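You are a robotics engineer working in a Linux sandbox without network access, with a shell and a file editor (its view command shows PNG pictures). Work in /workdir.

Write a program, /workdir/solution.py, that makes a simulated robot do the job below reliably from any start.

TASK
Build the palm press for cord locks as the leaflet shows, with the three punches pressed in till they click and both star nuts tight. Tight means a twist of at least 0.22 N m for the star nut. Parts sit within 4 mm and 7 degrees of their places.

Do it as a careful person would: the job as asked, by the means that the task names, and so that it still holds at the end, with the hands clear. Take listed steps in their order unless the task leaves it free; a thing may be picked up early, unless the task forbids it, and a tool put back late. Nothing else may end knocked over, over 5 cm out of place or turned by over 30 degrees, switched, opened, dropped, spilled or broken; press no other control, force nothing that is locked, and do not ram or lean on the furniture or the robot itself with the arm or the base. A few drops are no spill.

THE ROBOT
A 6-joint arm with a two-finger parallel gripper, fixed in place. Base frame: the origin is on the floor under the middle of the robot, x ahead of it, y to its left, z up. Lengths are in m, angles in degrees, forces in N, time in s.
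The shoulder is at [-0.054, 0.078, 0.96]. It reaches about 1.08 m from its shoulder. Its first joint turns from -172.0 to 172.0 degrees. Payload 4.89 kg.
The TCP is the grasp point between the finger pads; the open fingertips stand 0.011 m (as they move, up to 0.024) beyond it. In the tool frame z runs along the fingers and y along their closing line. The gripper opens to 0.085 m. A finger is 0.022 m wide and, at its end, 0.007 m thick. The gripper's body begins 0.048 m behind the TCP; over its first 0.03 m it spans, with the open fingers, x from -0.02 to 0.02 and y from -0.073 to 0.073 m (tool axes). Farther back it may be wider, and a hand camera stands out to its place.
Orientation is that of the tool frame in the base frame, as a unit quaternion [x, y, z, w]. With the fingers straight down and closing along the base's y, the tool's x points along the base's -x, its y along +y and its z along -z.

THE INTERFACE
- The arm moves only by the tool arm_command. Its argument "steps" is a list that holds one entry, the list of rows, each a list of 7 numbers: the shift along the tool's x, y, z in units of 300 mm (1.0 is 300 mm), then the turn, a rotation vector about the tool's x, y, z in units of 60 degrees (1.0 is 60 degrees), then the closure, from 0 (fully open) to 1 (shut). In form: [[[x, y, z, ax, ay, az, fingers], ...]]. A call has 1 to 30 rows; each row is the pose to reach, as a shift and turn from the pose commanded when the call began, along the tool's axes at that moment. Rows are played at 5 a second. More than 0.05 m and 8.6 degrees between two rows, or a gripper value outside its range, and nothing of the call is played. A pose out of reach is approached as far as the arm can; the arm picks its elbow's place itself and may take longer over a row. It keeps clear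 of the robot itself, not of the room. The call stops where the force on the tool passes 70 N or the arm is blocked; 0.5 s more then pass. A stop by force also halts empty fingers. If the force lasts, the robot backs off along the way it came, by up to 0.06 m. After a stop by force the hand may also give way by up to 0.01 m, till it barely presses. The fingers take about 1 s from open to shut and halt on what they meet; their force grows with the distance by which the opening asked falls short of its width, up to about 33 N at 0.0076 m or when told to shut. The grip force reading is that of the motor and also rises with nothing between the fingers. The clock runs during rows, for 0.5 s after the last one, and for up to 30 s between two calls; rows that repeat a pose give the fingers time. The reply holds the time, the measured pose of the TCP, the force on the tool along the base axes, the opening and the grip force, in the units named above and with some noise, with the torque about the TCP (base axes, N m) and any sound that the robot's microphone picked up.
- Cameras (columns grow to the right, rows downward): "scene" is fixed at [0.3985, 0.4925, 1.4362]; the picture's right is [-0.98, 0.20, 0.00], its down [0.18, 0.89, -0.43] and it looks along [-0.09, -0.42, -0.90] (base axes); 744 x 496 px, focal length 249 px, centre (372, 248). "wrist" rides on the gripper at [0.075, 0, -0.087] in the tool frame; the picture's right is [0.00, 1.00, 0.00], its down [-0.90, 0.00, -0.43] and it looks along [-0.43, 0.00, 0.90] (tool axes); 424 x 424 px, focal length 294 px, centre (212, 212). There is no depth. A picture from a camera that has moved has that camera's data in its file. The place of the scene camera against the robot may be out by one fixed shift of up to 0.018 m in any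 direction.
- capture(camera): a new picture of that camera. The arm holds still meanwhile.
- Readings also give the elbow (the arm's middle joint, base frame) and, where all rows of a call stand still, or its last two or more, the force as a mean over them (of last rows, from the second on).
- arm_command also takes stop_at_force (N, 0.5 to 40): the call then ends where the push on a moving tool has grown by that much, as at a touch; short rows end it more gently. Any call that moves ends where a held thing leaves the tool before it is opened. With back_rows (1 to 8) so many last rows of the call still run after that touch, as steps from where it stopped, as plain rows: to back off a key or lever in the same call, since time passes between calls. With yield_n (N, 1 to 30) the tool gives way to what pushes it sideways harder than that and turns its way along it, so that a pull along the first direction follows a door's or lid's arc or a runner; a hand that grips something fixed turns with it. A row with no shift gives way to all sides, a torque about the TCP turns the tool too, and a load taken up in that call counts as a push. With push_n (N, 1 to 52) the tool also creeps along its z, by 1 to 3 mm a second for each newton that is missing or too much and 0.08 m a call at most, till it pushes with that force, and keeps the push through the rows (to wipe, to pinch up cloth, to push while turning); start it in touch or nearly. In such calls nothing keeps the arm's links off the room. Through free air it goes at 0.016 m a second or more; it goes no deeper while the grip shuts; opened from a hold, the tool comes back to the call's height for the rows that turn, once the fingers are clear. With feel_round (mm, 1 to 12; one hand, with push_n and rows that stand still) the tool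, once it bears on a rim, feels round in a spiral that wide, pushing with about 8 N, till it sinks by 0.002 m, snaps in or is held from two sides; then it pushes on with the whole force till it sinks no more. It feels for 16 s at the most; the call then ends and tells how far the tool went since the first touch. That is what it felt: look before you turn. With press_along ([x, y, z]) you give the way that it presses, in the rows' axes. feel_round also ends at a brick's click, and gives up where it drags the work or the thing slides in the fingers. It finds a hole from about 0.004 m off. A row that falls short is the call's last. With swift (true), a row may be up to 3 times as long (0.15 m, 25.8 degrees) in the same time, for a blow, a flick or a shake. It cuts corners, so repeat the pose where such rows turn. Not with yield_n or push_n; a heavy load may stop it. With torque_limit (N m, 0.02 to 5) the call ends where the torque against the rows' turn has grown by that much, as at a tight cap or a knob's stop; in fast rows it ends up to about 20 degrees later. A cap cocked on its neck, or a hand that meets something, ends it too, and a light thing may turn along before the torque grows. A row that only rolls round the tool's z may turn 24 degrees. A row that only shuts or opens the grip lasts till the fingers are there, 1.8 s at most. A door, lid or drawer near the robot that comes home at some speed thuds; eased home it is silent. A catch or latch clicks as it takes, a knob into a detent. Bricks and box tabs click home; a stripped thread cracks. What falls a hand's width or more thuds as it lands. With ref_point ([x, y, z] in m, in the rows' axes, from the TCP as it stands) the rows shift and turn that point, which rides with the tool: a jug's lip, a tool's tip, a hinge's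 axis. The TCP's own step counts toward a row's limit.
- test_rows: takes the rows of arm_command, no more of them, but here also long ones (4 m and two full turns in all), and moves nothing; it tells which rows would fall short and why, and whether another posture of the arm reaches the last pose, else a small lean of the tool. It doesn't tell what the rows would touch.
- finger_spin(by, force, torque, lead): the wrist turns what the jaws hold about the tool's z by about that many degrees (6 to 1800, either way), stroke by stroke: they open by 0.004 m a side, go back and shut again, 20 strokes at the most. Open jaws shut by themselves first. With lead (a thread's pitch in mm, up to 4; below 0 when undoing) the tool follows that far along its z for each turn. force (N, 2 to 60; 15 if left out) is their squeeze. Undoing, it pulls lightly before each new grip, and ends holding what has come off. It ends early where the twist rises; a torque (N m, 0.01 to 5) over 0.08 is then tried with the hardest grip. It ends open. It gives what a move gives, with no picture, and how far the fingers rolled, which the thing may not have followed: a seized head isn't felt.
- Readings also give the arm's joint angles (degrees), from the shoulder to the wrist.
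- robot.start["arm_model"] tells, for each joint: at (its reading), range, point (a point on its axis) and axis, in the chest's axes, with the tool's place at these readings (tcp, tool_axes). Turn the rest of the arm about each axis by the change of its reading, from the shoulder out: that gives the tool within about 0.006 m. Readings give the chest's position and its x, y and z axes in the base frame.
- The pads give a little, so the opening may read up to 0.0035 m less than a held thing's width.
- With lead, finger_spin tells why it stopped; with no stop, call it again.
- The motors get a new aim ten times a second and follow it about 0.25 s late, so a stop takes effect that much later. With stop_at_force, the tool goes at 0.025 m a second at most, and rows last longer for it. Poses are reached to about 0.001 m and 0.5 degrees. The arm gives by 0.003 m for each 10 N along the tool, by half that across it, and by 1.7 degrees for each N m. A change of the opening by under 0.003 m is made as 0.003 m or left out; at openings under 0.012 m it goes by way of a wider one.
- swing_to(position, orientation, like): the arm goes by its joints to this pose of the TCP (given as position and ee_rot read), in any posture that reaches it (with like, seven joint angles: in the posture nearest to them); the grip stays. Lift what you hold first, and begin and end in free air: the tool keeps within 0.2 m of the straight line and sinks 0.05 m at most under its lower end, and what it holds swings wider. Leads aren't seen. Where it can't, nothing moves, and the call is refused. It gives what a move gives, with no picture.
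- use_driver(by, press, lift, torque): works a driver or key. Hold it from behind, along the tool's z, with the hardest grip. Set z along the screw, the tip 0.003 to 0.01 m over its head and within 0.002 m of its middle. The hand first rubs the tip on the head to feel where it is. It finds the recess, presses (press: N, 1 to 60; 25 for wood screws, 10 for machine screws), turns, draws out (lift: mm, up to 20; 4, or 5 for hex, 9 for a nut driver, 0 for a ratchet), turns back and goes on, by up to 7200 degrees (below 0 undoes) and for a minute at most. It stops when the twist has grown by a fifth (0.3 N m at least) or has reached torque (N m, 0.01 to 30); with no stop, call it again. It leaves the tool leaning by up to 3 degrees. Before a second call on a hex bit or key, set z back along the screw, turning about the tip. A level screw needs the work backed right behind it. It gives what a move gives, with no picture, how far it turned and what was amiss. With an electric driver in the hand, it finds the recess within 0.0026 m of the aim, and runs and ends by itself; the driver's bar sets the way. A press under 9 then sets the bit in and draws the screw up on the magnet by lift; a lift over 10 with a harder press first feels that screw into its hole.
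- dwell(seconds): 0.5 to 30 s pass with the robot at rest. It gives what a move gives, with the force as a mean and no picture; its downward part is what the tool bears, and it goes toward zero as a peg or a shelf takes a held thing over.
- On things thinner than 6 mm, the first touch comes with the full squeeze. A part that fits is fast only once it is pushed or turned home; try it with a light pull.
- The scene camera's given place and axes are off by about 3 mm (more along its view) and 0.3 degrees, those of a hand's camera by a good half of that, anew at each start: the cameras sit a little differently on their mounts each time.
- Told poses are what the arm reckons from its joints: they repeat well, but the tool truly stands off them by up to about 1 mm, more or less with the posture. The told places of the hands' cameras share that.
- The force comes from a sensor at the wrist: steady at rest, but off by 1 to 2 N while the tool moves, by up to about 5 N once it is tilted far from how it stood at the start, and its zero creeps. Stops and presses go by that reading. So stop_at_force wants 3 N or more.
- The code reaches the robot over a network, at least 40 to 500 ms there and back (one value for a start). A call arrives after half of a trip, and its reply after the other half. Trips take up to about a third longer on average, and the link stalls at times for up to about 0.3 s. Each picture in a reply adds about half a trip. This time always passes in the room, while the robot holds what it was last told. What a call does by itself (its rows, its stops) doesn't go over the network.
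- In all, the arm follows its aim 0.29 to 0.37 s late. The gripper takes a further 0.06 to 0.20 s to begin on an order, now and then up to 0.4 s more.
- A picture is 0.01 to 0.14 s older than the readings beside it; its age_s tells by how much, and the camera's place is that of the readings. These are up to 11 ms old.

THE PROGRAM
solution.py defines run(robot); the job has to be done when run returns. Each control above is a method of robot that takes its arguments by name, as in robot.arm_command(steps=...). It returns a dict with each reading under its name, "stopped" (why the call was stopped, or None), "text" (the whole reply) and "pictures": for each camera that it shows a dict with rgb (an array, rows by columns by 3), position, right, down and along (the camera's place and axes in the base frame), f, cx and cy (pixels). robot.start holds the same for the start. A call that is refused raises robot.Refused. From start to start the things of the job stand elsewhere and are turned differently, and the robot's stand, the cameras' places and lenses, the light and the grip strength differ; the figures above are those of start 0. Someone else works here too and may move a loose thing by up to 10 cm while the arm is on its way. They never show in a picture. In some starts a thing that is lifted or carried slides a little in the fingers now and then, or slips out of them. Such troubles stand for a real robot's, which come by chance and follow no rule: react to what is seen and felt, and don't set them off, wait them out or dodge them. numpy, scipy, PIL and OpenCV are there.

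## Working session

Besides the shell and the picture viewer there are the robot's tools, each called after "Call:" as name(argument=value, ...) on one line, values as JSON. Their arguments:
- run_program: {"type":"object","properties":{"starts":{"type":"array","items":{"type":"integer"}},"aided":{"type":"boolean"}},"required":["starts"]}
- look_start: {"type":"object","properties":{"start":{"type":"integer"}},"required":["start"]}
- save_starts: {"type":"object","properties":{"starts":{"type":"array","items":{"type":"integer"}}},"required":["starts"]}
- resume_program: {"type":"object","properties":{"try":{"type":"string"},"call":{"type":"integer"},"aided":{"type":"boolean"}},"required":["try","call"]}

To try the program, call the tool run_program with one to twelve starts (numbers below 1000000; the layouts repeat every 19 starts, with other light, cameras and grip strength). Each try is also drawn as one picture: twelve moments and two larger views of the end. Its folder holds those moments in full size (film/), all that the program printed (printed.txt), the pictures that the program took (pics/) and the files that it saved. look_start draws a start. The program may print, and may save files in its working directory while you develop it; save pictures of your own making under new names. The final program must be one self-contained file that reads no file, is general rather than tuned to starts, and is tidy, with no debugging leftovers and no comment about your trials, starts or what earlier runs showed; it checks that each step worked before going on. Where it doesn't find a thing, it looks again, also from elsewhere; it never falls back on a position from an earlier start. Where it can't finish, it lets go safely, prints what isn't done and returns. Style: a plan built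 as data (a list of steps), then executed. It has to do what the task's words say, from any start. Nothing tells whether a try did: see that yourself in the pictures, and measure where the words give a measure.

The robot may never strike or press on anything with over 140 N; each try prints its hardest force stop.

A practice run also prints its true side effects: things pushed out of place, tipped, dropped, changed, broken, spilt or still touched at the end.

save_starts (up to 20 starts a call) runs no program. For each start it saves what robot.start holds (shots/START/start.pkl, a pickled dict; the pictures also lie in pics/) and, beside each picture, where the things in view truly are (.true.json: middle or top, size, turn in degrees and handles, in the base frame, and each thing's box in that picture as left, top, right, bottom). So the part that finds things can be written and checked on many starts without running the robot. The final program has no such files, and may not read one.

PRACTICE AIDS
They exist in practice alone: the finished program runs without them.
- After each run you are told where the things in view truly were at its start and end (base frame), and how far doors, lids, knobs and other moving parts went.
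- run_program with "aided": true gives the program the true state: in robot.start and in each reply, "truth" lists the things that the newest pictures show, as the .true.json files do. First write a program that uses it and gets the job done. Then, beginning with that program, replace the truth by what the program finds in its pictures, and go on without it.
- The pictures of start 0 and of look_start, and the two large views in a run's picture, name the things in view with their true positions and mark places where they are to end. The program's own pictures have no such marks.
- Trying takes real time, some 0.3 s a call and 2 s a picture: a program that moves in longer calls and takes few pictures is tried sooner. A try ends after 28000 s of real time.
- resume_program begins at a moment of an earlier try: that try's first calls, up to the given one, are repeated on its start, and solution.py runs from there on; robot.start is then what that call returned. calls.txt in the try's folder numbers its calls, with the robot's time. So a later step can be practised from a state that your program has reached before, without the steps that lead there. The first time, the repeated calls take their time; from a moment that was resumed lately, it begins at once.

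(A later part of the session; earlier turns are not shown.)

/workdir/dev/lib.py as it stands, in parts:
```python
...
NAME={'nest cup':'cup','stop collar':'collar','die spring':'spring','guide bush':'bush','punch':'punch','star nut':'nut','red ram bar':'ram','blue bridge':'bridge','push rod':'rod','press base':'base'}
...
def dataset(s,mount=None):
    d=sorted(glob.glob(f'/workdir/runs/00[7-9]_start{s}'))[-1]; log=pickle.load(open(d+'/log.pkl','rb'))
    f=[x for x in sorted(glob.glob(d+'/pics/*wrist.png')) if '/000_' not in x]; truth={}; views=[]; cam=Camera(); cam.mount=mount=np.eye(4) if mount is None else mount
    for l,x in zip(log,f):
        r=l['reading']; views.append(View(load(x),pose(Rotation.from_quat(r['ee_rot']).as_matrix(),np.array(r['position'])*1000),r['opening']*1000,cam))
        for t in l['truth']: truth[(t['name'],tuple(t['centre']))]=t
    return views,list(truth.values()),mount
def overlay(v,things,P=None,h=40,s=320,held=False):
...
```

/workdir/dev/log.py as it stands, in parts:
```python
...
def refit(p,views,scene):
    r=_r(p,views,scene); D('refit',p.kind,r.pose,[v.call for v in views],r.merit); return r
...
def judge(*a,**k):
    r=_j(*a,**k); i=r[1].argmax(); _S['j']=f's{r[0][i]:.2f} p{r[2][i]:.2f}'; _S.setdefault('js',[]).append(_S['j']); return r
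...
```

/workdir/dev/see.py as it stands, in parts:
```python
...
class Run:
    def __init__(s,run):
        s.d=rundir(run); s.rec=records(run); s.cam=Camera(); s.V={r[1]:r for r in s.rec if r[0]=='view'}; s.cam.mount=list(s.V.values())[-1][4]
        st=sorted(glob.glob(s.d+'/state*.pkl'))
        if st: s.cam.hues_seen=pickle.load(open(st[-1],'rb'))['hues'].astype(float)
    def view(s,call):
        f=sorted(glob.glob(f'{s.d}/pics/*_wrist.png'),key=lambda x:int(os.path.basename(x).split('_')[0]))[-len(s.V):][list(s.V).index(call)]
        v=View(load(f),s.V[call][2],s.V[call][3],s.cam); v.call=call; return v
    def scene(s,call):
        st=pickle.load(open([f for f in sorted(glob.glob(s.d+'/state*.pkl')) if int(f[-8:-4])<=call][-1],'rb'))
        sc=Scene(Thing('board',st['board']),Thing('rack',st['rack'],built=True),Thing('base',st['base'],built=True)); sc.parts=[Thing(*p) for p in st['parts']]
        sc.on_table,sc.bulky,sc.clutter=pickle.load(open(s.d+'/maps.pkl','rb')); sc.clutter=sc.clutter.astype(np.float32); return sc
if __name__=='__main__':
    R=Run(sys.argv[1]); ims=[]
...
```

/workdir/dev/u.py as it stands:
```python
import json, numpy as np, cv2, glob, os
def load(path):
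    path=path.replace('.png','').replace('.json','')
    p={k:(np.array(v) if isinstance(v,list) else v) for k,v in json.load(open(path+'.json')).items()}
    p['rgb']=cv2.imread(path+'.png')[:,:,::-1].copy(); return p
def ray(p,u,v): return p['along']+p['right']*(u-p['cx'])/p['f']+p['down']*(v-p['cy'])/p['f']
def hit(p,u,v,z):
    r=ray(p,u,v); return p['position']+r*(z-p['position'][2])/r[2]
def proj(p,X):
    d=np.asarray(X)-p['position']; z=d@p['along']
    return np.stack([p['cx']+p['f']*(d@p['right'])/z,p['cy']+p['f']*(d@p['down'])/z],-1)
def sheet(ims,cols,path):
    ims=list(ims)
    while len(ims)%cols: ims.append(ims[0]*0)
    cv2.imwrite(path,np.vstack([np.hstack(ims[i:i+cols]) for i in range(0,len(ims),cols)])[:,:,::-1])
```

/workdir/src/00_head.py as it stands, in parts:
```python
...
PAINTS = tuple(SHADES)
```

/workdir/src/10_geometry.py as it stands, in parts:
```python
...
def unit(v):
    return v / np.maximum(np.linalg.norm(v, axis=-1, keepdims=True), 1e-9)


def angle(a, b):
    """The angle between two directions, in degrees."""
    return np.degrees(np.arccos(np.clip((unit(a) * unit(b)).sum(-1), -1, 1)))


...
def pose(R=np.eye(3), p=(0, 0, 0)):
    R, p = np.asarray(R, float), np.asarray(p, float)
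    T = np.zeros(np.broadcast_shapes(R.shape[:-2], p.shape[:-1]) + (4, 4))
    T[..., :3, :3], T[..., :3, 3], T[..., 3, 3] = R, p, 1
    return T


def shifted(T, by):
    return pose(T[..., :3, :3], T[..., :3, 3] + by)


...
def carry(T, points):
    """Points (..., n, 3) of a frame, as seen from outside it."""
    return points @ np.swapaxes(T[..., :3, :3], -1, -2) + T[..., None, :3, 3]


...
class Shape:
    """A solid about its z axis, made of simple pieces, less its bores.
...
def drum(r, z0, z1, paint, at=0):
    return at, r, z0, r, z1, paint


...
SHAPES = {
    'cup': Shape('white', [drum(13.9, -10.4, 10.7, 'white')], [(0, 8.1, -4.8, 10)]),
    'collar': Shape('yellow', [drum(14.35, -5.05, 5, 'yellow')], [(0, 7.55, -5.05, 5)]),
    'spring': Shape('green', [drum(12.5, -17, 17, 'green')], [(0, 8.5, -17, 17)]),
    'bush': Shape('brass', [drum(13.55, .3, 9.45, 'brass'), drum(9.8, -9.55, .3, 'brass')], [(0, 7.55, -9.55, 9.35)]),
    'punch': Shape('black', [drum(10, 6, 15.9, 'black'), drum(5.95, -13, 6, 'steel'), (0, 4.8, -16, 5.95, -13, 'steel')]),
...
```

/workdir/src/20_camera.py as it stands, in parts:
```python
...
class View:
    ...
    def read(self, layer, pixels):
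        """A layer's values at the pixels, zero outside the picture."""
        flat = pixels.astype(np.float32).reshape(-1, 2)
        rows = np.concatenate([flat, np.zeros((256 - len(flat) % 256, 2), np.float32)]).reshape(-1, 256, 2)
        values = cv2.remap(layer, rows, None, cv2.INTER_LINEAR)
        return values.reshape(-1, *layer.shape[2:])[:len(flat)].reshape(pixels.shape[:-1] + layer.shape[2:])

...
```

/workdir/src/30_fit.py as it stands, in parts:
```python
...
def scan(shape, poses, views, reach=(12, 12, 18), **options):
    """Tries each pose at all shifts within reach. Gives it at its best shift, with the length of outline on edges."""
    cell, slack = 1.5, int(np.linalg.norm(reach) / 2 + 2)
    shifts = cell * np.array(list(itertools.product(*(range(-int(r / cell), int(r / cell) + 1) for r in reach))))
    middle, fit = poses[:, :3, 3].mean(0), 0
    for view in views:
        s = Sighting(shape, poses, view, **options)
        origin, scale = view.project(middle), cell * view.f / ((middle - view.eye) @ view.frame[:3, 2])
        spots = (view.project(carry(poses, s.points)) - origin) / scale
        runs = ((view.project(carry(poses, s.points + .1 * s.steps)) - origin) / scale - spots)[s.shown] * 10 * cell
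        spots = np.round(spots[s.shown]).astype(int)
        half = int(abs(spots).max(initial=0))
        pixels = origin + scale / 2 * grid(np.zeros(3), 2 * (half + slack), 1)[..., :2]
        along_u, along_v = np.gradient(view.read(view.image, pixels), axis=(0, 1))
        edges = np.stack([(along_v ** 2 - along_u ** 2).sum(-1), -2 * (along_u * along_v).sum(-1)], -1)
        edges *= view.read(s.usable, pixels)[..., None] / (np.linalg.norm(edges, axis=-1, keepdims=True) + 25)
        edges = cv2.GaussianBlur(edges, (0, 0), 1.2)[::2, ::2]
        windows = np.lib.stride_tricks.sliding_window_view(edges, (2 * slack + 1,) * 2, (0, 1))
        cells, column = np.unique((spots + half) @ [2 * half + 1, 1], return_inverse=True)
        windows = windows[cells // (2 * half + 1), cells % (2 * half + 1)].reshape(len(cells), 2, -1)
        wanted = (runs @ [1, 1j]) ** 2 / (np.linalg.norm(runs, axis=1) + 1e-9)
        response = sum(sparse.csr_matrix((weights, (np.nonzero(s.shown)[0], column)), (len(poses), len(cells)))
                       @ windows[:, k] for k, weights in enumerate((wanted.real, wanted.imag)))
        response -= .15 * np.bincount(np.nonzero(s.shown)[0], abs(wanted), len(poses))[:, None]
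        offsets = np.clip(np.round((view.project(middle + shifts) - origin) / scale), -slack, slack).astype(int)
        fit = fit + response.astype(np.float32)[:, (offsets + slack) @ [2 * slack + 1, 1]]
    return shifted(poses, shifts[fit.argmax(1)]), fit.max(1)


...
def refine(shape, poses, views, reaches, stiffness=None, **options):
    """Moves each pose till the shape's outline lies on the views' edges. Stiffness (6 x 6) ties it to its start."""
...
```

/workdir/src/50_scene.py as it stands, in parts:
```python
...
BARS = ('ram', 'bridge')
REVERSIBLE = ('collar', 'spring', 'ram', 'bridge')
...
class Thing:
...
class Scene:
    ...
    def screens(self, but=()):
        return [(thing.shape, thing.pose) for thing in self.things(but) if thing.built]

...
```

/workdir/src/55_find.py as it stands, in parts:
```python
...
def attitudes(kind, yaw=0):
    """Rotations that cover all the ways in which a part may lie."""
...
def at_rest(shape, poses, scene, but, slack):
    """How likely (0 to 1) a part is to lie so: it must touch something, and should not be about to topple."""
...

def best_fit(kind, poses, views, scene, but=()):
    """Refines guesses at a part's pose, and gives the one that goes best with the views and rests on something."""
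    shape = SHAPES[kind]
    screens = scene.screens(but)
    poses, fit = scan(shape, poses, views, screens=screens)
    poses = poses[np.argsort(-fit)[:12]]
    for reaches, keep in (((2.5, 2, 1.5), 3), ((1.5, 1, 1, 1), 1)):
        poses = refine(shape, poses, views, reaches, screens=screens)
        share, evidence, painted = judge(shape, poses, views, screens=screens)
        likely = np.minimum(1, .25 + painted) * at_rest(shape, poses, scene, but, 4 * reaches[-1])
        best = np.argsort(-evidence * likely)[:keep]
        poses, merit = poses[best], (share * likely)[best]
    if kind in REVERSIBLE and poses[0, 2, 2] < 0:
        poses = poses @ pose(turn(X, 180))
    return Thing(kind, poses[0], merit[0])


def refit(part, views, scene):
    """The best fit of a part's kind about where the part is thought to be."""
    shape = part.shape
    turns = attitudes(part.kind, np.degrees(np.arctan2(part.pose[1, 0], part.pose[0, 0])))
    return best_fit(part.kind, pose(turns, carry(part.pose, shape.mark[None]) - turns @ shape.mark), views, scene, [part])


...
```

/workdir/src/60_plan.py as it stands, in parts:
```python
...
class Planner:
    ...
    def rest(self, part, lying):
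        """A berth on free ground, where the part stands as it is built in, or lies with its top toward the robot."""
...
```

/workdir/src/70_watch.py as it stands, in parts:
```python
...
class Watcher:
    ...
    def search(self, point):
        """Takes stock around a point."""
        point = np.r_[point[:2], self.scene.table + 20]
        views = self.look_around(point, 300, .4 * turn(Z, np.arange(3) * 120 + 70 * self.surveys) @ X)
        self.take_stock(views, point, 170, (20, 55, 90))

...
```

View /workdir/view/a.png

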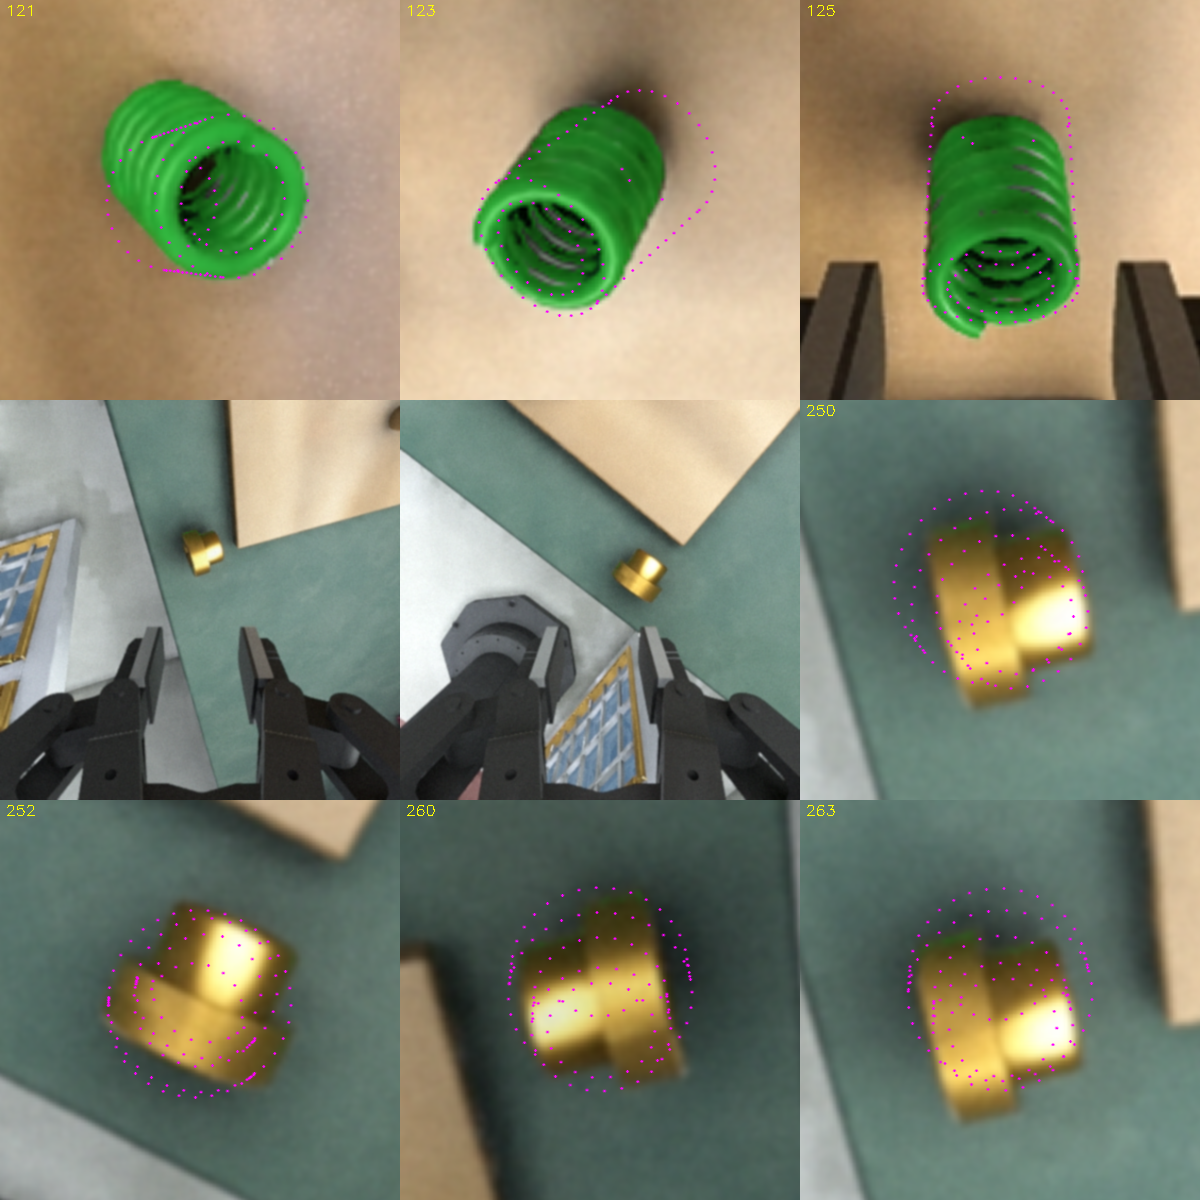

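```bash
cd /workdir/dev && export OMP_NUM_THREADS=1 OPENBLAS_NUM_THREADS=1 && cat tfind.py | head -40; cat tplan.py; cat > bench.py <<'E'
"""bench.py [kinds] : refit on logged close views against the layouts' true start poses"""
from see import *
def layout_truth(s):
    f=f'/workdir/dev/truth{s%19}.pkl'
    if not os.path.exists(f):
        d=sorted(glob.glob(f'/workdir/runs/00[7-9]_start{19+s%19}'))[-1]; tr={}
        for l in pickle.load(open(d+'/log.pkl','rb')):
            for t in l['truth']: tr[(t['name'],tuple(t['centre']))]=t
        pickle.dump([(NAME[t['name']],1000*np.array(t['centre']),t['tilt']) for t in tr.values() if t['name'] in NAME],open(f,'wb'))
    return pickle.load(open(f,'rb'))
def cases(kinds=None,runs=('016','018','019','02')):
    for d in sorted(sum((glob.glob(f'/workdir/runs/{r}*') for r in runs),[])):
        if not os.path.exists(d+'/maps.pkl') or not glob.glob(d+'/pics/*wrist.png'): continue
        R=Run(os.path.basename(d)); T=layout_truth(int(d.split('start')[1])); seen=set()
        for r in R.rec:
            if r[0]=='refit' and len(r[3])==2 and (not kinds or r[1] in kinds) and tuple(r[3]) not in seen and r[4]>.05:
                seen.add(tuple(r[3])); t=min((t for t in T if t[0]==r[1]),key=lambda t:np.linalg.norm(t[1]-r[2][:3,3]))
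                if np.linalg.norm(t[1]-r[2][:3,3])<7 and 0<r[3][1]-r[3][0]<5 and min(r[3])>=min(int(f[-8:-4]) for f in glob.glob(d+'/state*.pkl')):
                    sc=R.scene(r[3][0]); sc.parts=[p for p in sc.parts if np.linalg.norm(p.middle-t[1])>12]
                    yield d[14:].replace('start',''),r[1],r[2],[R.view(c) for c in r[3]],sc,t
if __name__=='__main__':
    res={}
    for name,k,T,views,sc,t in cases(sys.argv[1:]):
        t0=time.process_time(); p=refit(Thing(k,T),views,sc); e=p.middle-t[1]; tilt=angle(p.axis,Z); tt=min(t[2],180-t[2]) if k in REVERSIBLE else t[2]
        res.setdefault(k,[]).append((*e,tilt-tt,p.merit,time.process_time()-t0))
        if np.linalg.norm(e)>2.6 or abs(tilt-tt)>5 or p.merit<.42: print(name,k,[v.call for v in views],e.round(1),f't{tilt:.0f}/{tt} m{p.merit:.2f}')
    for k,r in res.items():
        r=np.array(r); print(k,len(r),'xy',np.hypot(r[:,0],r[:,1]).mean().round(2),'z',r[:,2].mean().round(2),r[:,2].std().round(2),'tilt',np.median(abs(r[:,3])).round(1),'merit',r[:,4].mean().round(2),r[:,4].min().round(2),'s',r[:,5].mean().round(2))
E
time python3 bench.py
```

```text
from lib import *
def level_(scene,views,mount):
    calibrate([(t.shape,t.pose) for t in (scene.base,scene.rack)],views,mount,(5,4,3,2,1.5,1))
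    B=scene.base.pose; scene.board.pose=pose(swing(B[:3,2],Z)@B[:3,:3],B[:3,3])
for s in map(int,sys.argv[1:]):
    t0=time.time(); views,truth,mount=dataset(s); lab,m0=pickle.load(open(f'lab{s}.pkl','rb'))
    scene=find_board(views[:1]+views[-1:]); e0=scene.base.middle-lab[0][1][:3,3]; t1=time.time()
    views=views[:9]; level_(scene,views[1:],mount); scene.carve(views); t2=time.time()
    found=find_parts(KIT,views,scene,scene.centre,520); calibrate([(t.shape,t.pose) for t in scene.things() if t.merit>.5],views[1:],mount,(2,1.5,1,1))
    for p in scene.parts:
        vs=nearest_views(views,p.middle)
        if len(vs)>1: q=refit(p,vs,scene); p.pose,p.merit=q.pose,q.merit
    scene.carve(views); t3=time.time(); out=[]; used=[]
    for k,T in lab[2:]:
        c=[p for p in scene.parts if p.kind==k and np.linalg.norm(p.middle-T[:3,3])<12]
        if not c: out.append(f'MISS {k} t{angle(T[:3,2],Z):.0f} {T[:3,3].round()} '+str([(p.kind,round(float(p.merit),2)) for p in found if np.linalg.norm(p.middle-T[:3,3])<15])); continue
        p=c[0]; used.append(p); a=angle(p.axis,T[:3,2]); a=min(a,180-a) if k in REVERSIBLE else a; d=np.linalg.norm(p.middle-T[:3,3])
        if d>3 or a>9 or p.merit<.4: out.append(f'{k} t{angle(T[:3,2],Z):.0f} d{d:.1f} a{a:.0f} m{p.merit:.2f}')
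    out+=[f'+{p.kind} m{p.merit:.2f}' for p in scene.parts if p not in used and (p.kind!='nut' or p.merit<.4)]
    false=max([(p.merit,p.kind) for p in found if all(np.linalg.norm(p.middle-q.middle)>22 for q in scene.parts)]+[(0,'')])
    print(s,f'{t1-t0:.0f}+{t2-t1:.0f}+{t3-t2:.0f}s',len(scene.parts),'e0',e0.round(),'dm',(mount[:3,3]-m0[:3,3]).round(1),f'false {false[0]:.2f} {false[1]}','; '.join(out),flush=True)
    pickle.dump(scene,open(f'scene{s}.pkl','wb'))
from lib import *
kin=Kinematics(pickle.load(open('../shots/3/start.pkl','rb')))
AT={'cup':(0,-40,40),'collar':(-78,78),'spring':(-78,78),'ram':(0,),'bush':(-78,78),'punch':(0,-40,40),'bridge':(0,),'nut':(-78,78),'rod':(0,)}
for s in map(int,sys.argv[1:]):
    sc=pickle.load(open(f'scene{s}.pkl','rb')); lab,_=pickle.load(open(f'lab{s}.pkl','rb')); pl=Planner(sc,kin); out=[]; t0=time.time()
    for k,T in lab[2:]:
        p=min((p for p in sc.parts if p.kind==k),key=lambda p:np.linalg.norm(p.middle-T[:3,3])); p.pose=T
    for p in sc.parts:
        g=sc.distance(carry(p.pose,np.r_[p.shape.skin,p.shape.creases]),[p]).min(); p.pose=shifted(p.pose,-Z*g*(abs(g)<3))
    for k,ats in AT.items():
        for at in ats:
            p=[p for p in sc.parts if p.kind==k and not p.built][0]; home=sc.base.pose@pose(p=[at,0,SEATS[k].home-SHAPES[k].bottom]); txt=f'{k}{angle(p.axis,Z):.0f}'; note=False
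            for n in range(4):
                t=time.time(); m=pl.plan(p,home)
                if m is None: txt+=' NONE'; note=True; break
                c,place,rise=pl.leave(p,inverse(m.hold.tool),m.hold.width,m.berth); seat=m.berth.entry>0
                txt+=f' {"S" if seat else "P%.0f"%angle(place[:3,2],Z)} c{m.cost:.0f} l{angle(m.tool[:3,2],-Z):.0f}/{angle((place@m.hold.tool)[:3,2],-Z):.0f}'+(f' r{rise:.0f}' if s==99 else '')+(' narrow' if m.opening-m.hold.width<6 else '')+(f' {time.time()-t:.0f}s' if time.time()-t>4 else ''); p.pose=place
                note|=m.cost>7 or not seat or s==99
                if seat: break
            p.pose=home; p.built=True
            if note: out.append(txt)
    print(s%19,f'{time.time()-t0:.0f}s','; '.join(out),flush=True)
016_15 spring [165, 167] [-1.   0.1 -3. ] t1/0 m0.52
016_15 spring [186, 188] [-3.4  3.5  2. ] t21/0 m0.44
016_15 bush [271, 273] [1.  4.8 0.2] t90/90 m0.69
016_5 spring [420, 422] [-0.2 -0.2 -3.1] t1/0 m0.58
016_5 spring [605, 607] [ 1.1 -1.1 -2.5] t1/0 m0.57
018_43 collar [71, 73] [-0.2 -0.4  1.3] t6/0 m0.76
018_43 spring [173, 175] [ 0.1 -2.  -2.2] t1/0 m0.50
018_43 punch [295, 298] [-0.7 -0.7  0.5] t83/78 m0.49
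018_43 bridge [365, 367] [-1.1 -3.8  0.1] t4/4 m0.71
018_43 nut [387, 389] [-0.9 -0.6 -1.1] t30/32 m0.40
018_47 spring [121, 123] [-1.4  0.4 -3.3] t0/0 m0.52
018_47 punch [332, 334] [-1.2 -2.5  1. ] t74/74 m0.70
018_47 punch [358, 360] [-1.7  0.5  0.4] t47/52 m0.54
018_52 spring [159, 161] [ 2.2 -2.3 -1.9] t2/0 m0.49
018_52 bush [240, 242] [0.5 4.5 5.4] t133/90 m0.17
018_52 bush [250, 252] [-0.7 -1.3 -5.3] t178/90 m0.18
018_52 bush [260, 263] [1.  4.8 0.8] t66/90 m0.20
cup 20 xy 0.81 z 0.21 0.73 tilt 0.6 merit 0.79 0.73 s 0.08
spring 16 xy 1.47 z -1.44 1.44 tilt 1.3 merit 0.53 0.44 s 0.09
collar 15 xy 0.85 z 0.71 0.86 tilt 1.0 merit 0.81 0.71 s 0.07
ram 7 xy 0.71 z 0.44 0.41 tilt 0.9 merit 0.85 0.74 s 0.77
bush 31 xy 1.15 z 0.22 1.43 tilt 1.0 merit 0.65 0.17 s 0.11
rod 6 xy 0.46 z 1.57 0.77 tilt 0.3 merit 0.61 0.45 s 0.3
punch 12 xy 1.14 z 0.47 0.59 tilt 2.5 merit 0.59 0.49 s 0.12
bridge 5 xy 1.76 z 0.33 0.36 tilt 0.5 merit 0.82 0.7 s 0.26
nut 4 xy 0.75 z -0.13 0.64 tilt 0.7 merit 0.65 0.4 s 0.22
real	0m38.535s
user	0m30.414s
sys	0m1.169s
```

```bash
cd /workdir/dev && export OMP_NUM_THREADS=1 OPENBLAS_NUM_THREADS=1 && cat > b2.py <<'E'
from bench import *
ims=[]
for name,k,T,views,sc,t in cases(['bush','spring']):
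    if (name,views[0].call) not in (('018_52',240),('018_52',250),('018_52',260),('016_15',186),('018_47',121),('018_52',159)): continue
    sh=SHAPES[k]; turns=attitudes(k); P=pose(turns,t[1]+0*turns[:,0]); scr=sc.screens()
    S,fit=scan(sh,P,views,screens=scr); rank=np.argsort(np.argsort(-fit))
    Q=refine(sh,refine(sh,P,views,(2.5,2,1.5)),views,(1.5,1,1,1)); share,ev,pt=judge(sh,Q,views); rest=at_rest(sh,Q,sc,(),4)
    print(name,views[0].call,[np.round(unit(v.eye-t[1]),2) for v in views])
    for i in np.argsort(-share*pt)[:2]: print('  ',(Q[i,:3,3]-t[1]).round(1),f't{angle(Q[i,:3,2],Z):.0f} s{share[i]:.2f} e{ev[i]:.0f} p{pt[i]:.2f} r{rest[i]:.2f} scanrank',rank[np.argmax(turns[:,:,2]@Q[i,:3,2])],(S[np.argmax(turns[:,:,2]@Q[i,:3,2]),:3,3]-t[1]).round(1))
    i=np.argmax(share*pt)
    for v in views: ims.append(overlay(v,[(k,Q[i])],t[1],v.f*30/np.linalg.norm(v.eye-t[1]),250))
    v=views[0]; old=v.image; v.image=np.repeat(v.paint[PAINTS.index(sh.paint)][...,None],3,-1).astype(np.float32); ims.append(overlay(v,[],t[1],v.f*30/np.linalg.norm(v.eye-t[1]),250))
sheet(ims,6,'/workdir/view/a.png')
E
python3 b2.py
```

```text
016_15 186 [array([ 0.34, -0.27,  0.9 ]), array([-0.37,  0.32,  0.87])]
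   [-0.3 -0.3 -0.5] t1 s0.55 e579 p0.85 r1.00 scanrank 0 [ 0.  -1.5 -3. ]
   [-0.8 -0.   0.1] t47 s0.43 e386 p0.72 r0.71 scanrank 5 [-6.  3.  9.]
018_47 121 [array([ 0.26, -0.36,  0.89]), array([-0.35,  0.4 ,  0.85])]
   [-0.7 -0.5 -1.1] t2 s0.59 e610 p0.84 r1.00 scanrank 0 [-1.5  0.  -4.5]
   [-0.6 -0.  -0.3] t24 s0.47 e421 p0.75 r0.84 scanrank 1 [-3.   3.   1.5]
018_52 159 [array([ 0.35, -0.41,  0.84]), array([-0.34,  0.34,  0.88])]
   [ 0.2 -0.  -0.2] t1 s0.46 e444 p0.80 r0.99 scanrank 0 [ 1.5 -1.5 -4.5]
   [ 0.3  0.4 -0.2] t22 s0.38 e344 p0.76 r0.96 scanrank 2 [-1.5  3.   3. ]
018_52 240 [array([-0.18,  0.49,  0.85]), array([0.07, 0.16, 0.98])]
   [ 1.  -0.7 -1.3] t90 s0.67 e617 p0.71 r1.00 scanrank 45 [1.5 1.5 3. ]
   [ 0.9 -0.5 -1. ] t90 s0.66 e615 p0.72 r1.00 scanrank 45 [1.5 1.5 3. ]
018_52 250 [array([0.04, 0.44, 0.9 ]), array([0.13, 0.01, 0.99])]
   [ 0.6 -0.4 -1. ] t89 s0.65 e654 p0.81 r1.00 scanrank 47 [12.   4.5 -7.5]
   [ 0.5 -0.5 -1.2] t89 s0.63 e645 p0.82 r1.00 scanrank 47 [12.   4.5 -7.5]
018_52 260 [array([-0.06, -0.44,  0.9 ]), array([0.05, 0.44, 0.9 ])]
   [ 0.5 -0.4 -0.6] t91 s0.63 e640 p0.81 r1.00 scanrank 52 [ 0.   1.5 -4.5]
   [ 0.6 -0.4 -0.8] t91 s0.63 e644 p0.74 r1.00 scanrank 52 [ 0.   1.5 -4.5]
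```

View /workdir/view/a.png

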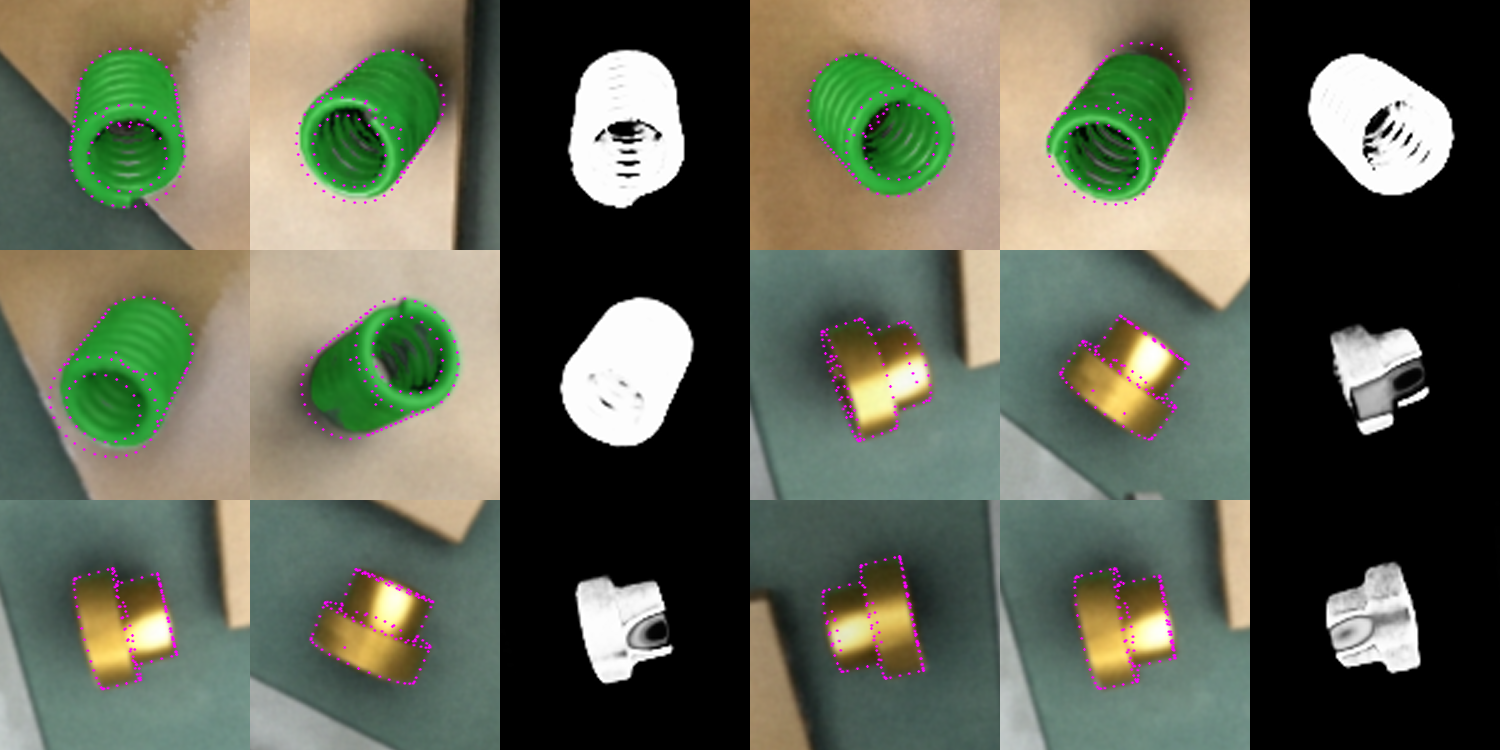

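```bash
cd /workdir && python3 - <<'E'
p='src/55_find.py'; s=open(p).read()
s=s.replace('''def best_fit(kind, poses, views, scene, but=()):
    """Refines guesses at a part's pose, and gives the one that goes best with the views and rests on something."""
    shape = SHAPES[kind]
    screens = scene.screens(but)
    poses, fit = scan(shape, poses, views, screens=screens)
    poses = poses[np.argsort(-fit)[:12]]
    for reaches, keep in (((2.5, 2, 1.5), 3), ((1.5, 1, 1, 1), 1)):
''','''def best_fit(kind, guesses, views, scene, but=(), thorough=False):
    """Refines guesses at a part's pose, and gives the one that goes best with the views and rests on something."""
    shape = SHAPES[kind]
    screens = scene.screens(but)
    poses, fit = scan(shape, guesses, views, screens=screens)
    order = np.argsort(-fit)
    poses = np.r_[poses[order[:40]], guesses[order[:30 if kind in BARS else 120]]] if thorough else poses[order[:12]]
    for reaches, keep in (((2.5, 2, 1.5), 8 if thorough else 3), ((1.5, 1, 1, 1), 1)):
''')
s=s.replace('''    return best_fit(part.kind, pose(turns, carry(part.pose, shape.mark[None]) - turns @ shape.mark), views, scene, [part])
''','''    guesses = pose(turns, carry(part.pose, shape.mark[None]) - turns @ shape.mark)
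    return best_fit(part.kind, guesses, views, scene, [part], thorough=len(views) < 3)
''')
open(p,'w').write(s)
p='src/30_fit.py'; s=open(p).read()
s=s.replace(".reshape(len(cells), 2, -1)",".reshape(len(cells), 2, (2 * slack + 1) ** 2)")
open(p,'w').write(s)
E
cd dev; export OMP_NUM_THREADS=1 OPENBLAS_NUM_THREADS=1; python3 bench.py; cd ..; for r in 39 43 47 50 52; do echo == $r; grep -h "in hand\|lower\|STEP" runs/018_start$r/log.txt | python3 -c "
import sys,re
o=[]
for l in sys.stdin:
    if 'STEP' in l: k=l.split()[2]
    elif 'in hand' in l: h=re.sub(r' +',' ',l.split('ERR')[-1].strip())
    else:
        n=int(re.search(r'calls (\d+)',l)[1])
        if n>3: o.append(f'{k} {h} n{n} '+re.sub(r' +',' ',re.search(r'lean.*?\]',l)[0]))
print('; '.join(o))"; done
```

```text
016_15 spring [165, 167] [-1.  -0.  -2.7] t2/0 m0.54
016_15 spring [186, 188] [-3.4  3.5  2. ] t21/0 m0.44
016_15 bush [271, 273] [1.  4.8 0.2] t90/90 m0.69
018_43 collar [71, 73] [-0.2 -0.4  1.3] t6/0 m0.76
018_43 punch [295, 298] [-0.2 -1.7 -0.7] t73/78 m0.52
018_43 bridge [365, 367] [-1.1 -3.8  0.1] t4/4 m0.71
018_47 spring [121, 123] [-1.4  0.3 -3.2] t0/0 m0.52
018_47 punch [332, 334] [-1.1 -2.5  1. ] t74/74 m0.70
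018_47 punch [358, 360] [ 0.5 -0.1 -0.1] t58/52 m0.63
018_52 spring [159, 161] [ 2.2 -2.4 -1.5] t1/0 m0.50
cup 20 xy 0.81 z 0.21 0.73 tilt 0.6 merit 0.79 0.73 s 0.26
spring 16 xy 1.49 z -1.05 1.3 tilt 1.4 merit 0.55 0.44 s 0.25
collar 15 xy 0.85 z 0.79 0.8 tilt 1.1 merit 0.82 0.73 s 0.21
ram 7 xy 0.73 z 0.5 0.37 tilt 0.8 merit 0.85 0.74 s 1.81
bush 31 xy 0.88 z 0.1 0.55 tilt 0.8 merit 0.69 0.62 s 0.38
rod 6 xy 0.57 z 0.91 0.99 tilt 0.4 merit 0.63 0.5 s 0.6
punch 12 xy 1.05 z 0.24 0.7 tilt 2.2 merit 0.61 0.52 s 0.44
bridge 5 xy 1.75 z 0.34 0.35 tilt 0.3 merit 0.82 0.7 s 0.57
nut 4 xy 0.63 z 0.1 0.38 tilt 0.7 merit 0.69 0.57 s 0.56
== 39
cup [ 0. -0.2 1.4] t0/0 n5 lean 15 end [-0.2 0.4 1.3]; cup [ 0. -1. 0.6] t0/2 n5 lean 30 end [-1.1 0.2 1. ]; cup [1.1 0. 1.1] t0/0 n11 lean 0 end [-0.8 0.2 1.4]; collar [1.2 0.5 2. ] t0/0 n8 lean 30 end [-0.2 0.5 69.1]; bush [-0.6 -0.9 0.2] t0/0 n5 lean 0 end [-1.8 -0.3 10.6]
== 43
cup [-0.8 0.3 -2.7] t0/0 n11 lean 0 end [-0.1 1. 1.1]; punch [-0.9 -1. 0.1] t0/2 n15 lean 60 end [-1.8 0.9 10.9]
== 47
spring [-3.5 -1.3 -1. ] t0/20 n67 lean 30 end [ 2.3 1.4 127.9]; punch [-1. 0. 3.1] t0/3 n5 lean 38 end [-0.3 0.6 11.3]; punch [-1.1 0.3 1.3] t0/5 n17 lean 45 end [-0.5 1.5 11.1]
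== 50
cup [ 0.3 0.4 -0.3] t0/0 n5 lean 0 end [-0.5 0.4 1.4]; bush [1. 0.1 0.5] t0/1 n6 lean 0 end [ 0.3 -0.9 21.7]
== 52
cup [ 0.1 -1.4 -2. ] t0/0 n13 lean 0 end [-0.9 0.5 1.6]; collar [ 0. -1.1 -1.5] t1/0 n5 lean 0 end [-0.6 -0.6 63.1]; collar [ 1.1 -0.4 -1.3] t0/0 n5 lean 0 end [-0.2 -0.6 62.7]
```

```bash
cd /workdir && sed -n '/STEP cup 0/,/STEP collar -78/p' runs/018_start43/log.txt | grep -v locate | cut -c1-170 | head -24;  grep -h "base \[.*mount" runs/018*/log.txt; for r in 39 43 47 50 52; do grep -h "confirm\|in hand" runs/018_start$r/log.txt | python3 -c "
import sys,re
o=[]
for l in sys.stdin:
    m=re.search(r'ERR\[(.*?)\]',l)
    if m:
        z=float(m[1].split()[2]); o.append(('  ' if 'confirm' in l else '>')+f'{z:.1f}')
print(''.join(o))"; done
```

```text
[24] STEP cup 0 cpu 42s wall 122s pics 12
[29]  examine cup [805.1 514.7 760.1] t1 m0.76 moved 0.7  [26, 29]
[29]  plan seat c1 lean 1 w27.9+10 1s
[31]  confirm [-0.1  0.1 -0.2] s0.68 p0.82 ERR[ 0.  -1.2 -0.1] t0/0 
[34]  pick True w26.8
[36]  in hand [-1.3 -0.3 -0.1] [-0. -0. -0.] ['s0.63 p0.76'] w26.8 ERR[-0.8  0.3 -2.7] t0/0
[47]  lower True rise 2 calls 11 lean 0 end [-0.1  1.   1.1] F [0.3 0.  0. ] hits [4.8, 6.1, 4.9, 5.8, 6.1, 1.1]
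[53]  home cup [680.1 247.9 769.5] t1 m0.78 off [ 0.7 -0.8  0.6] 
[53] STEP cup -40 cpu 44s wall 230s pics 18
[57]  examine cup [772.3 578.5 760.1] t1 m0.76 moved 0.8  [55, 57]
[57]  plan seat c3 lean 14 w27.9+10 3s
[60]  confirm [ 0.   0.1 -0.2] s0.68 p0.81 ERR[ 0.3 -1.5 -0.1] t0/0 
[63]  pick True w27.6
[64]     ['heard: thud']
[64]     STOP stopped in row 11: the held thing left the tool; the commanded pose is now the measured one [768.4 365.3 903. ] [-0.4  0.5 -0.7]
[73] stock 170 17 missing {} ['punch [882.1 156.9 750.8] t87 m0.40']
[73]  DROPPED
[78]  examine cup [626.7 610.9 755.5] t24 m0.74 moved 1.1  [75, 78]
[78]  plan seat c3 lean 9 w27.9+10 4s
[80]  confirm [-0.  0.  0.] s0.70 p0.91 ERR[-0.4 -1.1  0.5] t24/25 
[83]  pick True w27.9
[86]  in hand [-0.9 -0.6  0.1] [ 0.1  0.1 -0.1] ['s0.56 p0.67'] w27.9 ERR[-0.1 -1.7 -0.4] t0/1
[87]  lower True rise 2 calls 1 lean 15 end [0.4 0.2 1.7] F [-1.3  0.9 -0.8] hits [1.7]
[94]  home cup [680.3 207.8 769.3] t1 m0.79 off [ 0.8 -0.9  0.4] 
[24] base [780.5 299.8 749.5] mount [-1.2 -0.6 -0.1] [0.07, -0.1, 0.08] 38s
[24] base [679.3 249.1 748.2] mount [-1.5 -0.5  1.8] [-0.12, -0.13, -0.03] 42s
[24] base [629.2 249.6 748.9] mount [ 0.5 -2.  -0.6] [0.02, 0.1, 0.11] 31s
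[25] base [680.6 250.4 749. ] mount [-0.4 -1.  -0.6] [0.09, 0.0, -0.05] 36s
[24] base [729.9 299.9 748.2] mount [ 0.4 -1.  -0.6] [-0.05, -0.28, -0.13] 39s
  1.1>1.4  1.2>0.6  0.8>1.1  1.9>2.0  1.8>2.4  -1.6  0.2  -1.7>-2.1  0.6  0.4>-0.3  1.4>1.9  0.3>0.2  0.9>1.9  1.2>0.3  1.4>1.8
  -0.1>-2.7  -0.1  0.5>-0.4  -0.1>-0.2  0.4>-0.4  0.5>-0.1  -1.2>-1.2  -1.8>-1.9  0.0>-0.2  -0.3>-0.2  0.4>1.0  0.7>0.1  -0.1>-0.3  0.2>-0.3  -0.3  -0.2>0.1  -0.1>-0.4  -129.9>27.0  0.2>-0.2
  0.3>0.7  -0.1>0.0  -0.2>0.2  0.8>-0.3  0.1>-0.0  0.2>-1.0>-1.5>-1.3  -3.2>-2.3  -1.0>-0.2  0.3  0.4>0.4>0.6  0.8>0.4  -0.0>-0.2  1.0>3.1  0.9>1.3  0.3>1.0  0.4>0.5  0.3>0.4  -129.7>29.0  0.7>-0.4
  0.8>1.2  0.7>-0.3  1.2>1.6  1.5>1.2  1.8>1.1  -1.1>-1.0  -1.3>-1.8  0.7>0.4  0.5>0.5
  -1.2>-1.3  -1.4>-2.0  3.0  -0.8>-1.1  -0.6>-1.5  -0.4>-1.3  -1.0>-1.5  -1.4>-2.0  -0.2>0.3  -0.9>-0.4
```

```bash
cd /workdir/dev && export OMP_NUM_THREADS=1 OPENBLAS_NUM_THREADS=1 && cat > b3.py <<'E'
from bench import *
import lib
C=list(cases(['spring'])); G=PAINTS.index('green'); rng=np.random.default_rng(0)
for c in C:
    for v in c[3]:
        if not hasattr(v,'raw'):
            a=.45*v.paint[G,...,None]/np.float32(255); v.raw=(v.image-a*np.float32([40,190,40]))/(1-a)
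for f,close,bore,r,h in ((.45,0,1,12.5,17),(.8,0,1,12.5,17),(.8,7,1,12.5,17),(.8,7,0,12.5,17),(.95,7,0,12.5,17),(.95,7,0,12.5,16),(.95,7,0,12.2,16),(.6,7,0,12.5,16),(.8,7,0,12.5,15.5)):
    SHAPES['spring']=Shape('green',[drum(r,-h,h,'green')],[(0,8.5,-h,h)]*bore); res=[]
    for name,k,T,views,sc,t in C:
        for v in views:
            m=v.paint[G] if not close else cv2.morphologyEx(v.paint[G],cv2.MORPH_CLOSE,np.ones((close,close)))
            v.image=v.raw+f*(m[...,None]/np.float32(255))*(np.float32([40,190,40])-v.raw)
        for P in (T,shifted(T,rng.normal(0,3,3))):
            p=refit(Thing(k,P),views,sc); res.append((*(p.middle-t[1]),angle(p.axis,Z)-min(t[2],180-t[2]),p.merit))
    q=np.array(res); print(f,close,bore,r,h,'xy',np.hypot(*q.T[:2]).mean().round(2),np.hypot(*q.T[:2]).max().round(1),'z',q[:,2].mean().round(2),q[:,2].std().round(2),'tilt',abs(q[:,3]).mean().round(1),abs(q[:,3]).max().round(1),'merit',q[:,4].mean().round(2),q[:,4].min().round(2))
E
python3 b3.py
```

```text
0.45 0 1 12.5 17 xy 1.41 4.9 z -1.05 1.34 tilt 2.7 22.6 merit 0.54 0.39
0.8 0 1 12.5 17 xy 1.21 2.9 z -1.19 1.29 tilt 1.9 4.6 merit 0.47 0.32
0.8 7 1 12.5 17 xy 1.17 3.1 z -1.43 1.34 tilt 2.1 4.5 merit 0.46 0.36
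0.8 7 0 12.5 17 xy 1.22 3.2 z -1.23 1.6 tilt 2.2 4.5 merit 0.54 0.34
0.95 7 0 12.5 17 xy 1.31 3.6 z -1.54 1.29 tilt 2.3 5.9 merit 0.53 0.35
0.95 7 0 12.5 16 xy 1.06 2.8 z -0.69 1.16 tilt 2.0 7.1 merit 0.55 0.4
0.95 7 0 12.2 16 xy 1.13 2.6 z -0.29 1.08 tilt 2.5 10.0 merit 0.54 0.41
0.6 7 0 12.5 16 xy 1.17 3.0 z -0.64 1.09 tilt 1.2 3.0 merit 0.6 0.47
0.8 7 0 12.5 15.5 xy 1.11 2.6 z -0.51 1.01 tilt 2.7 15.6 merit 0.57 0.44
```

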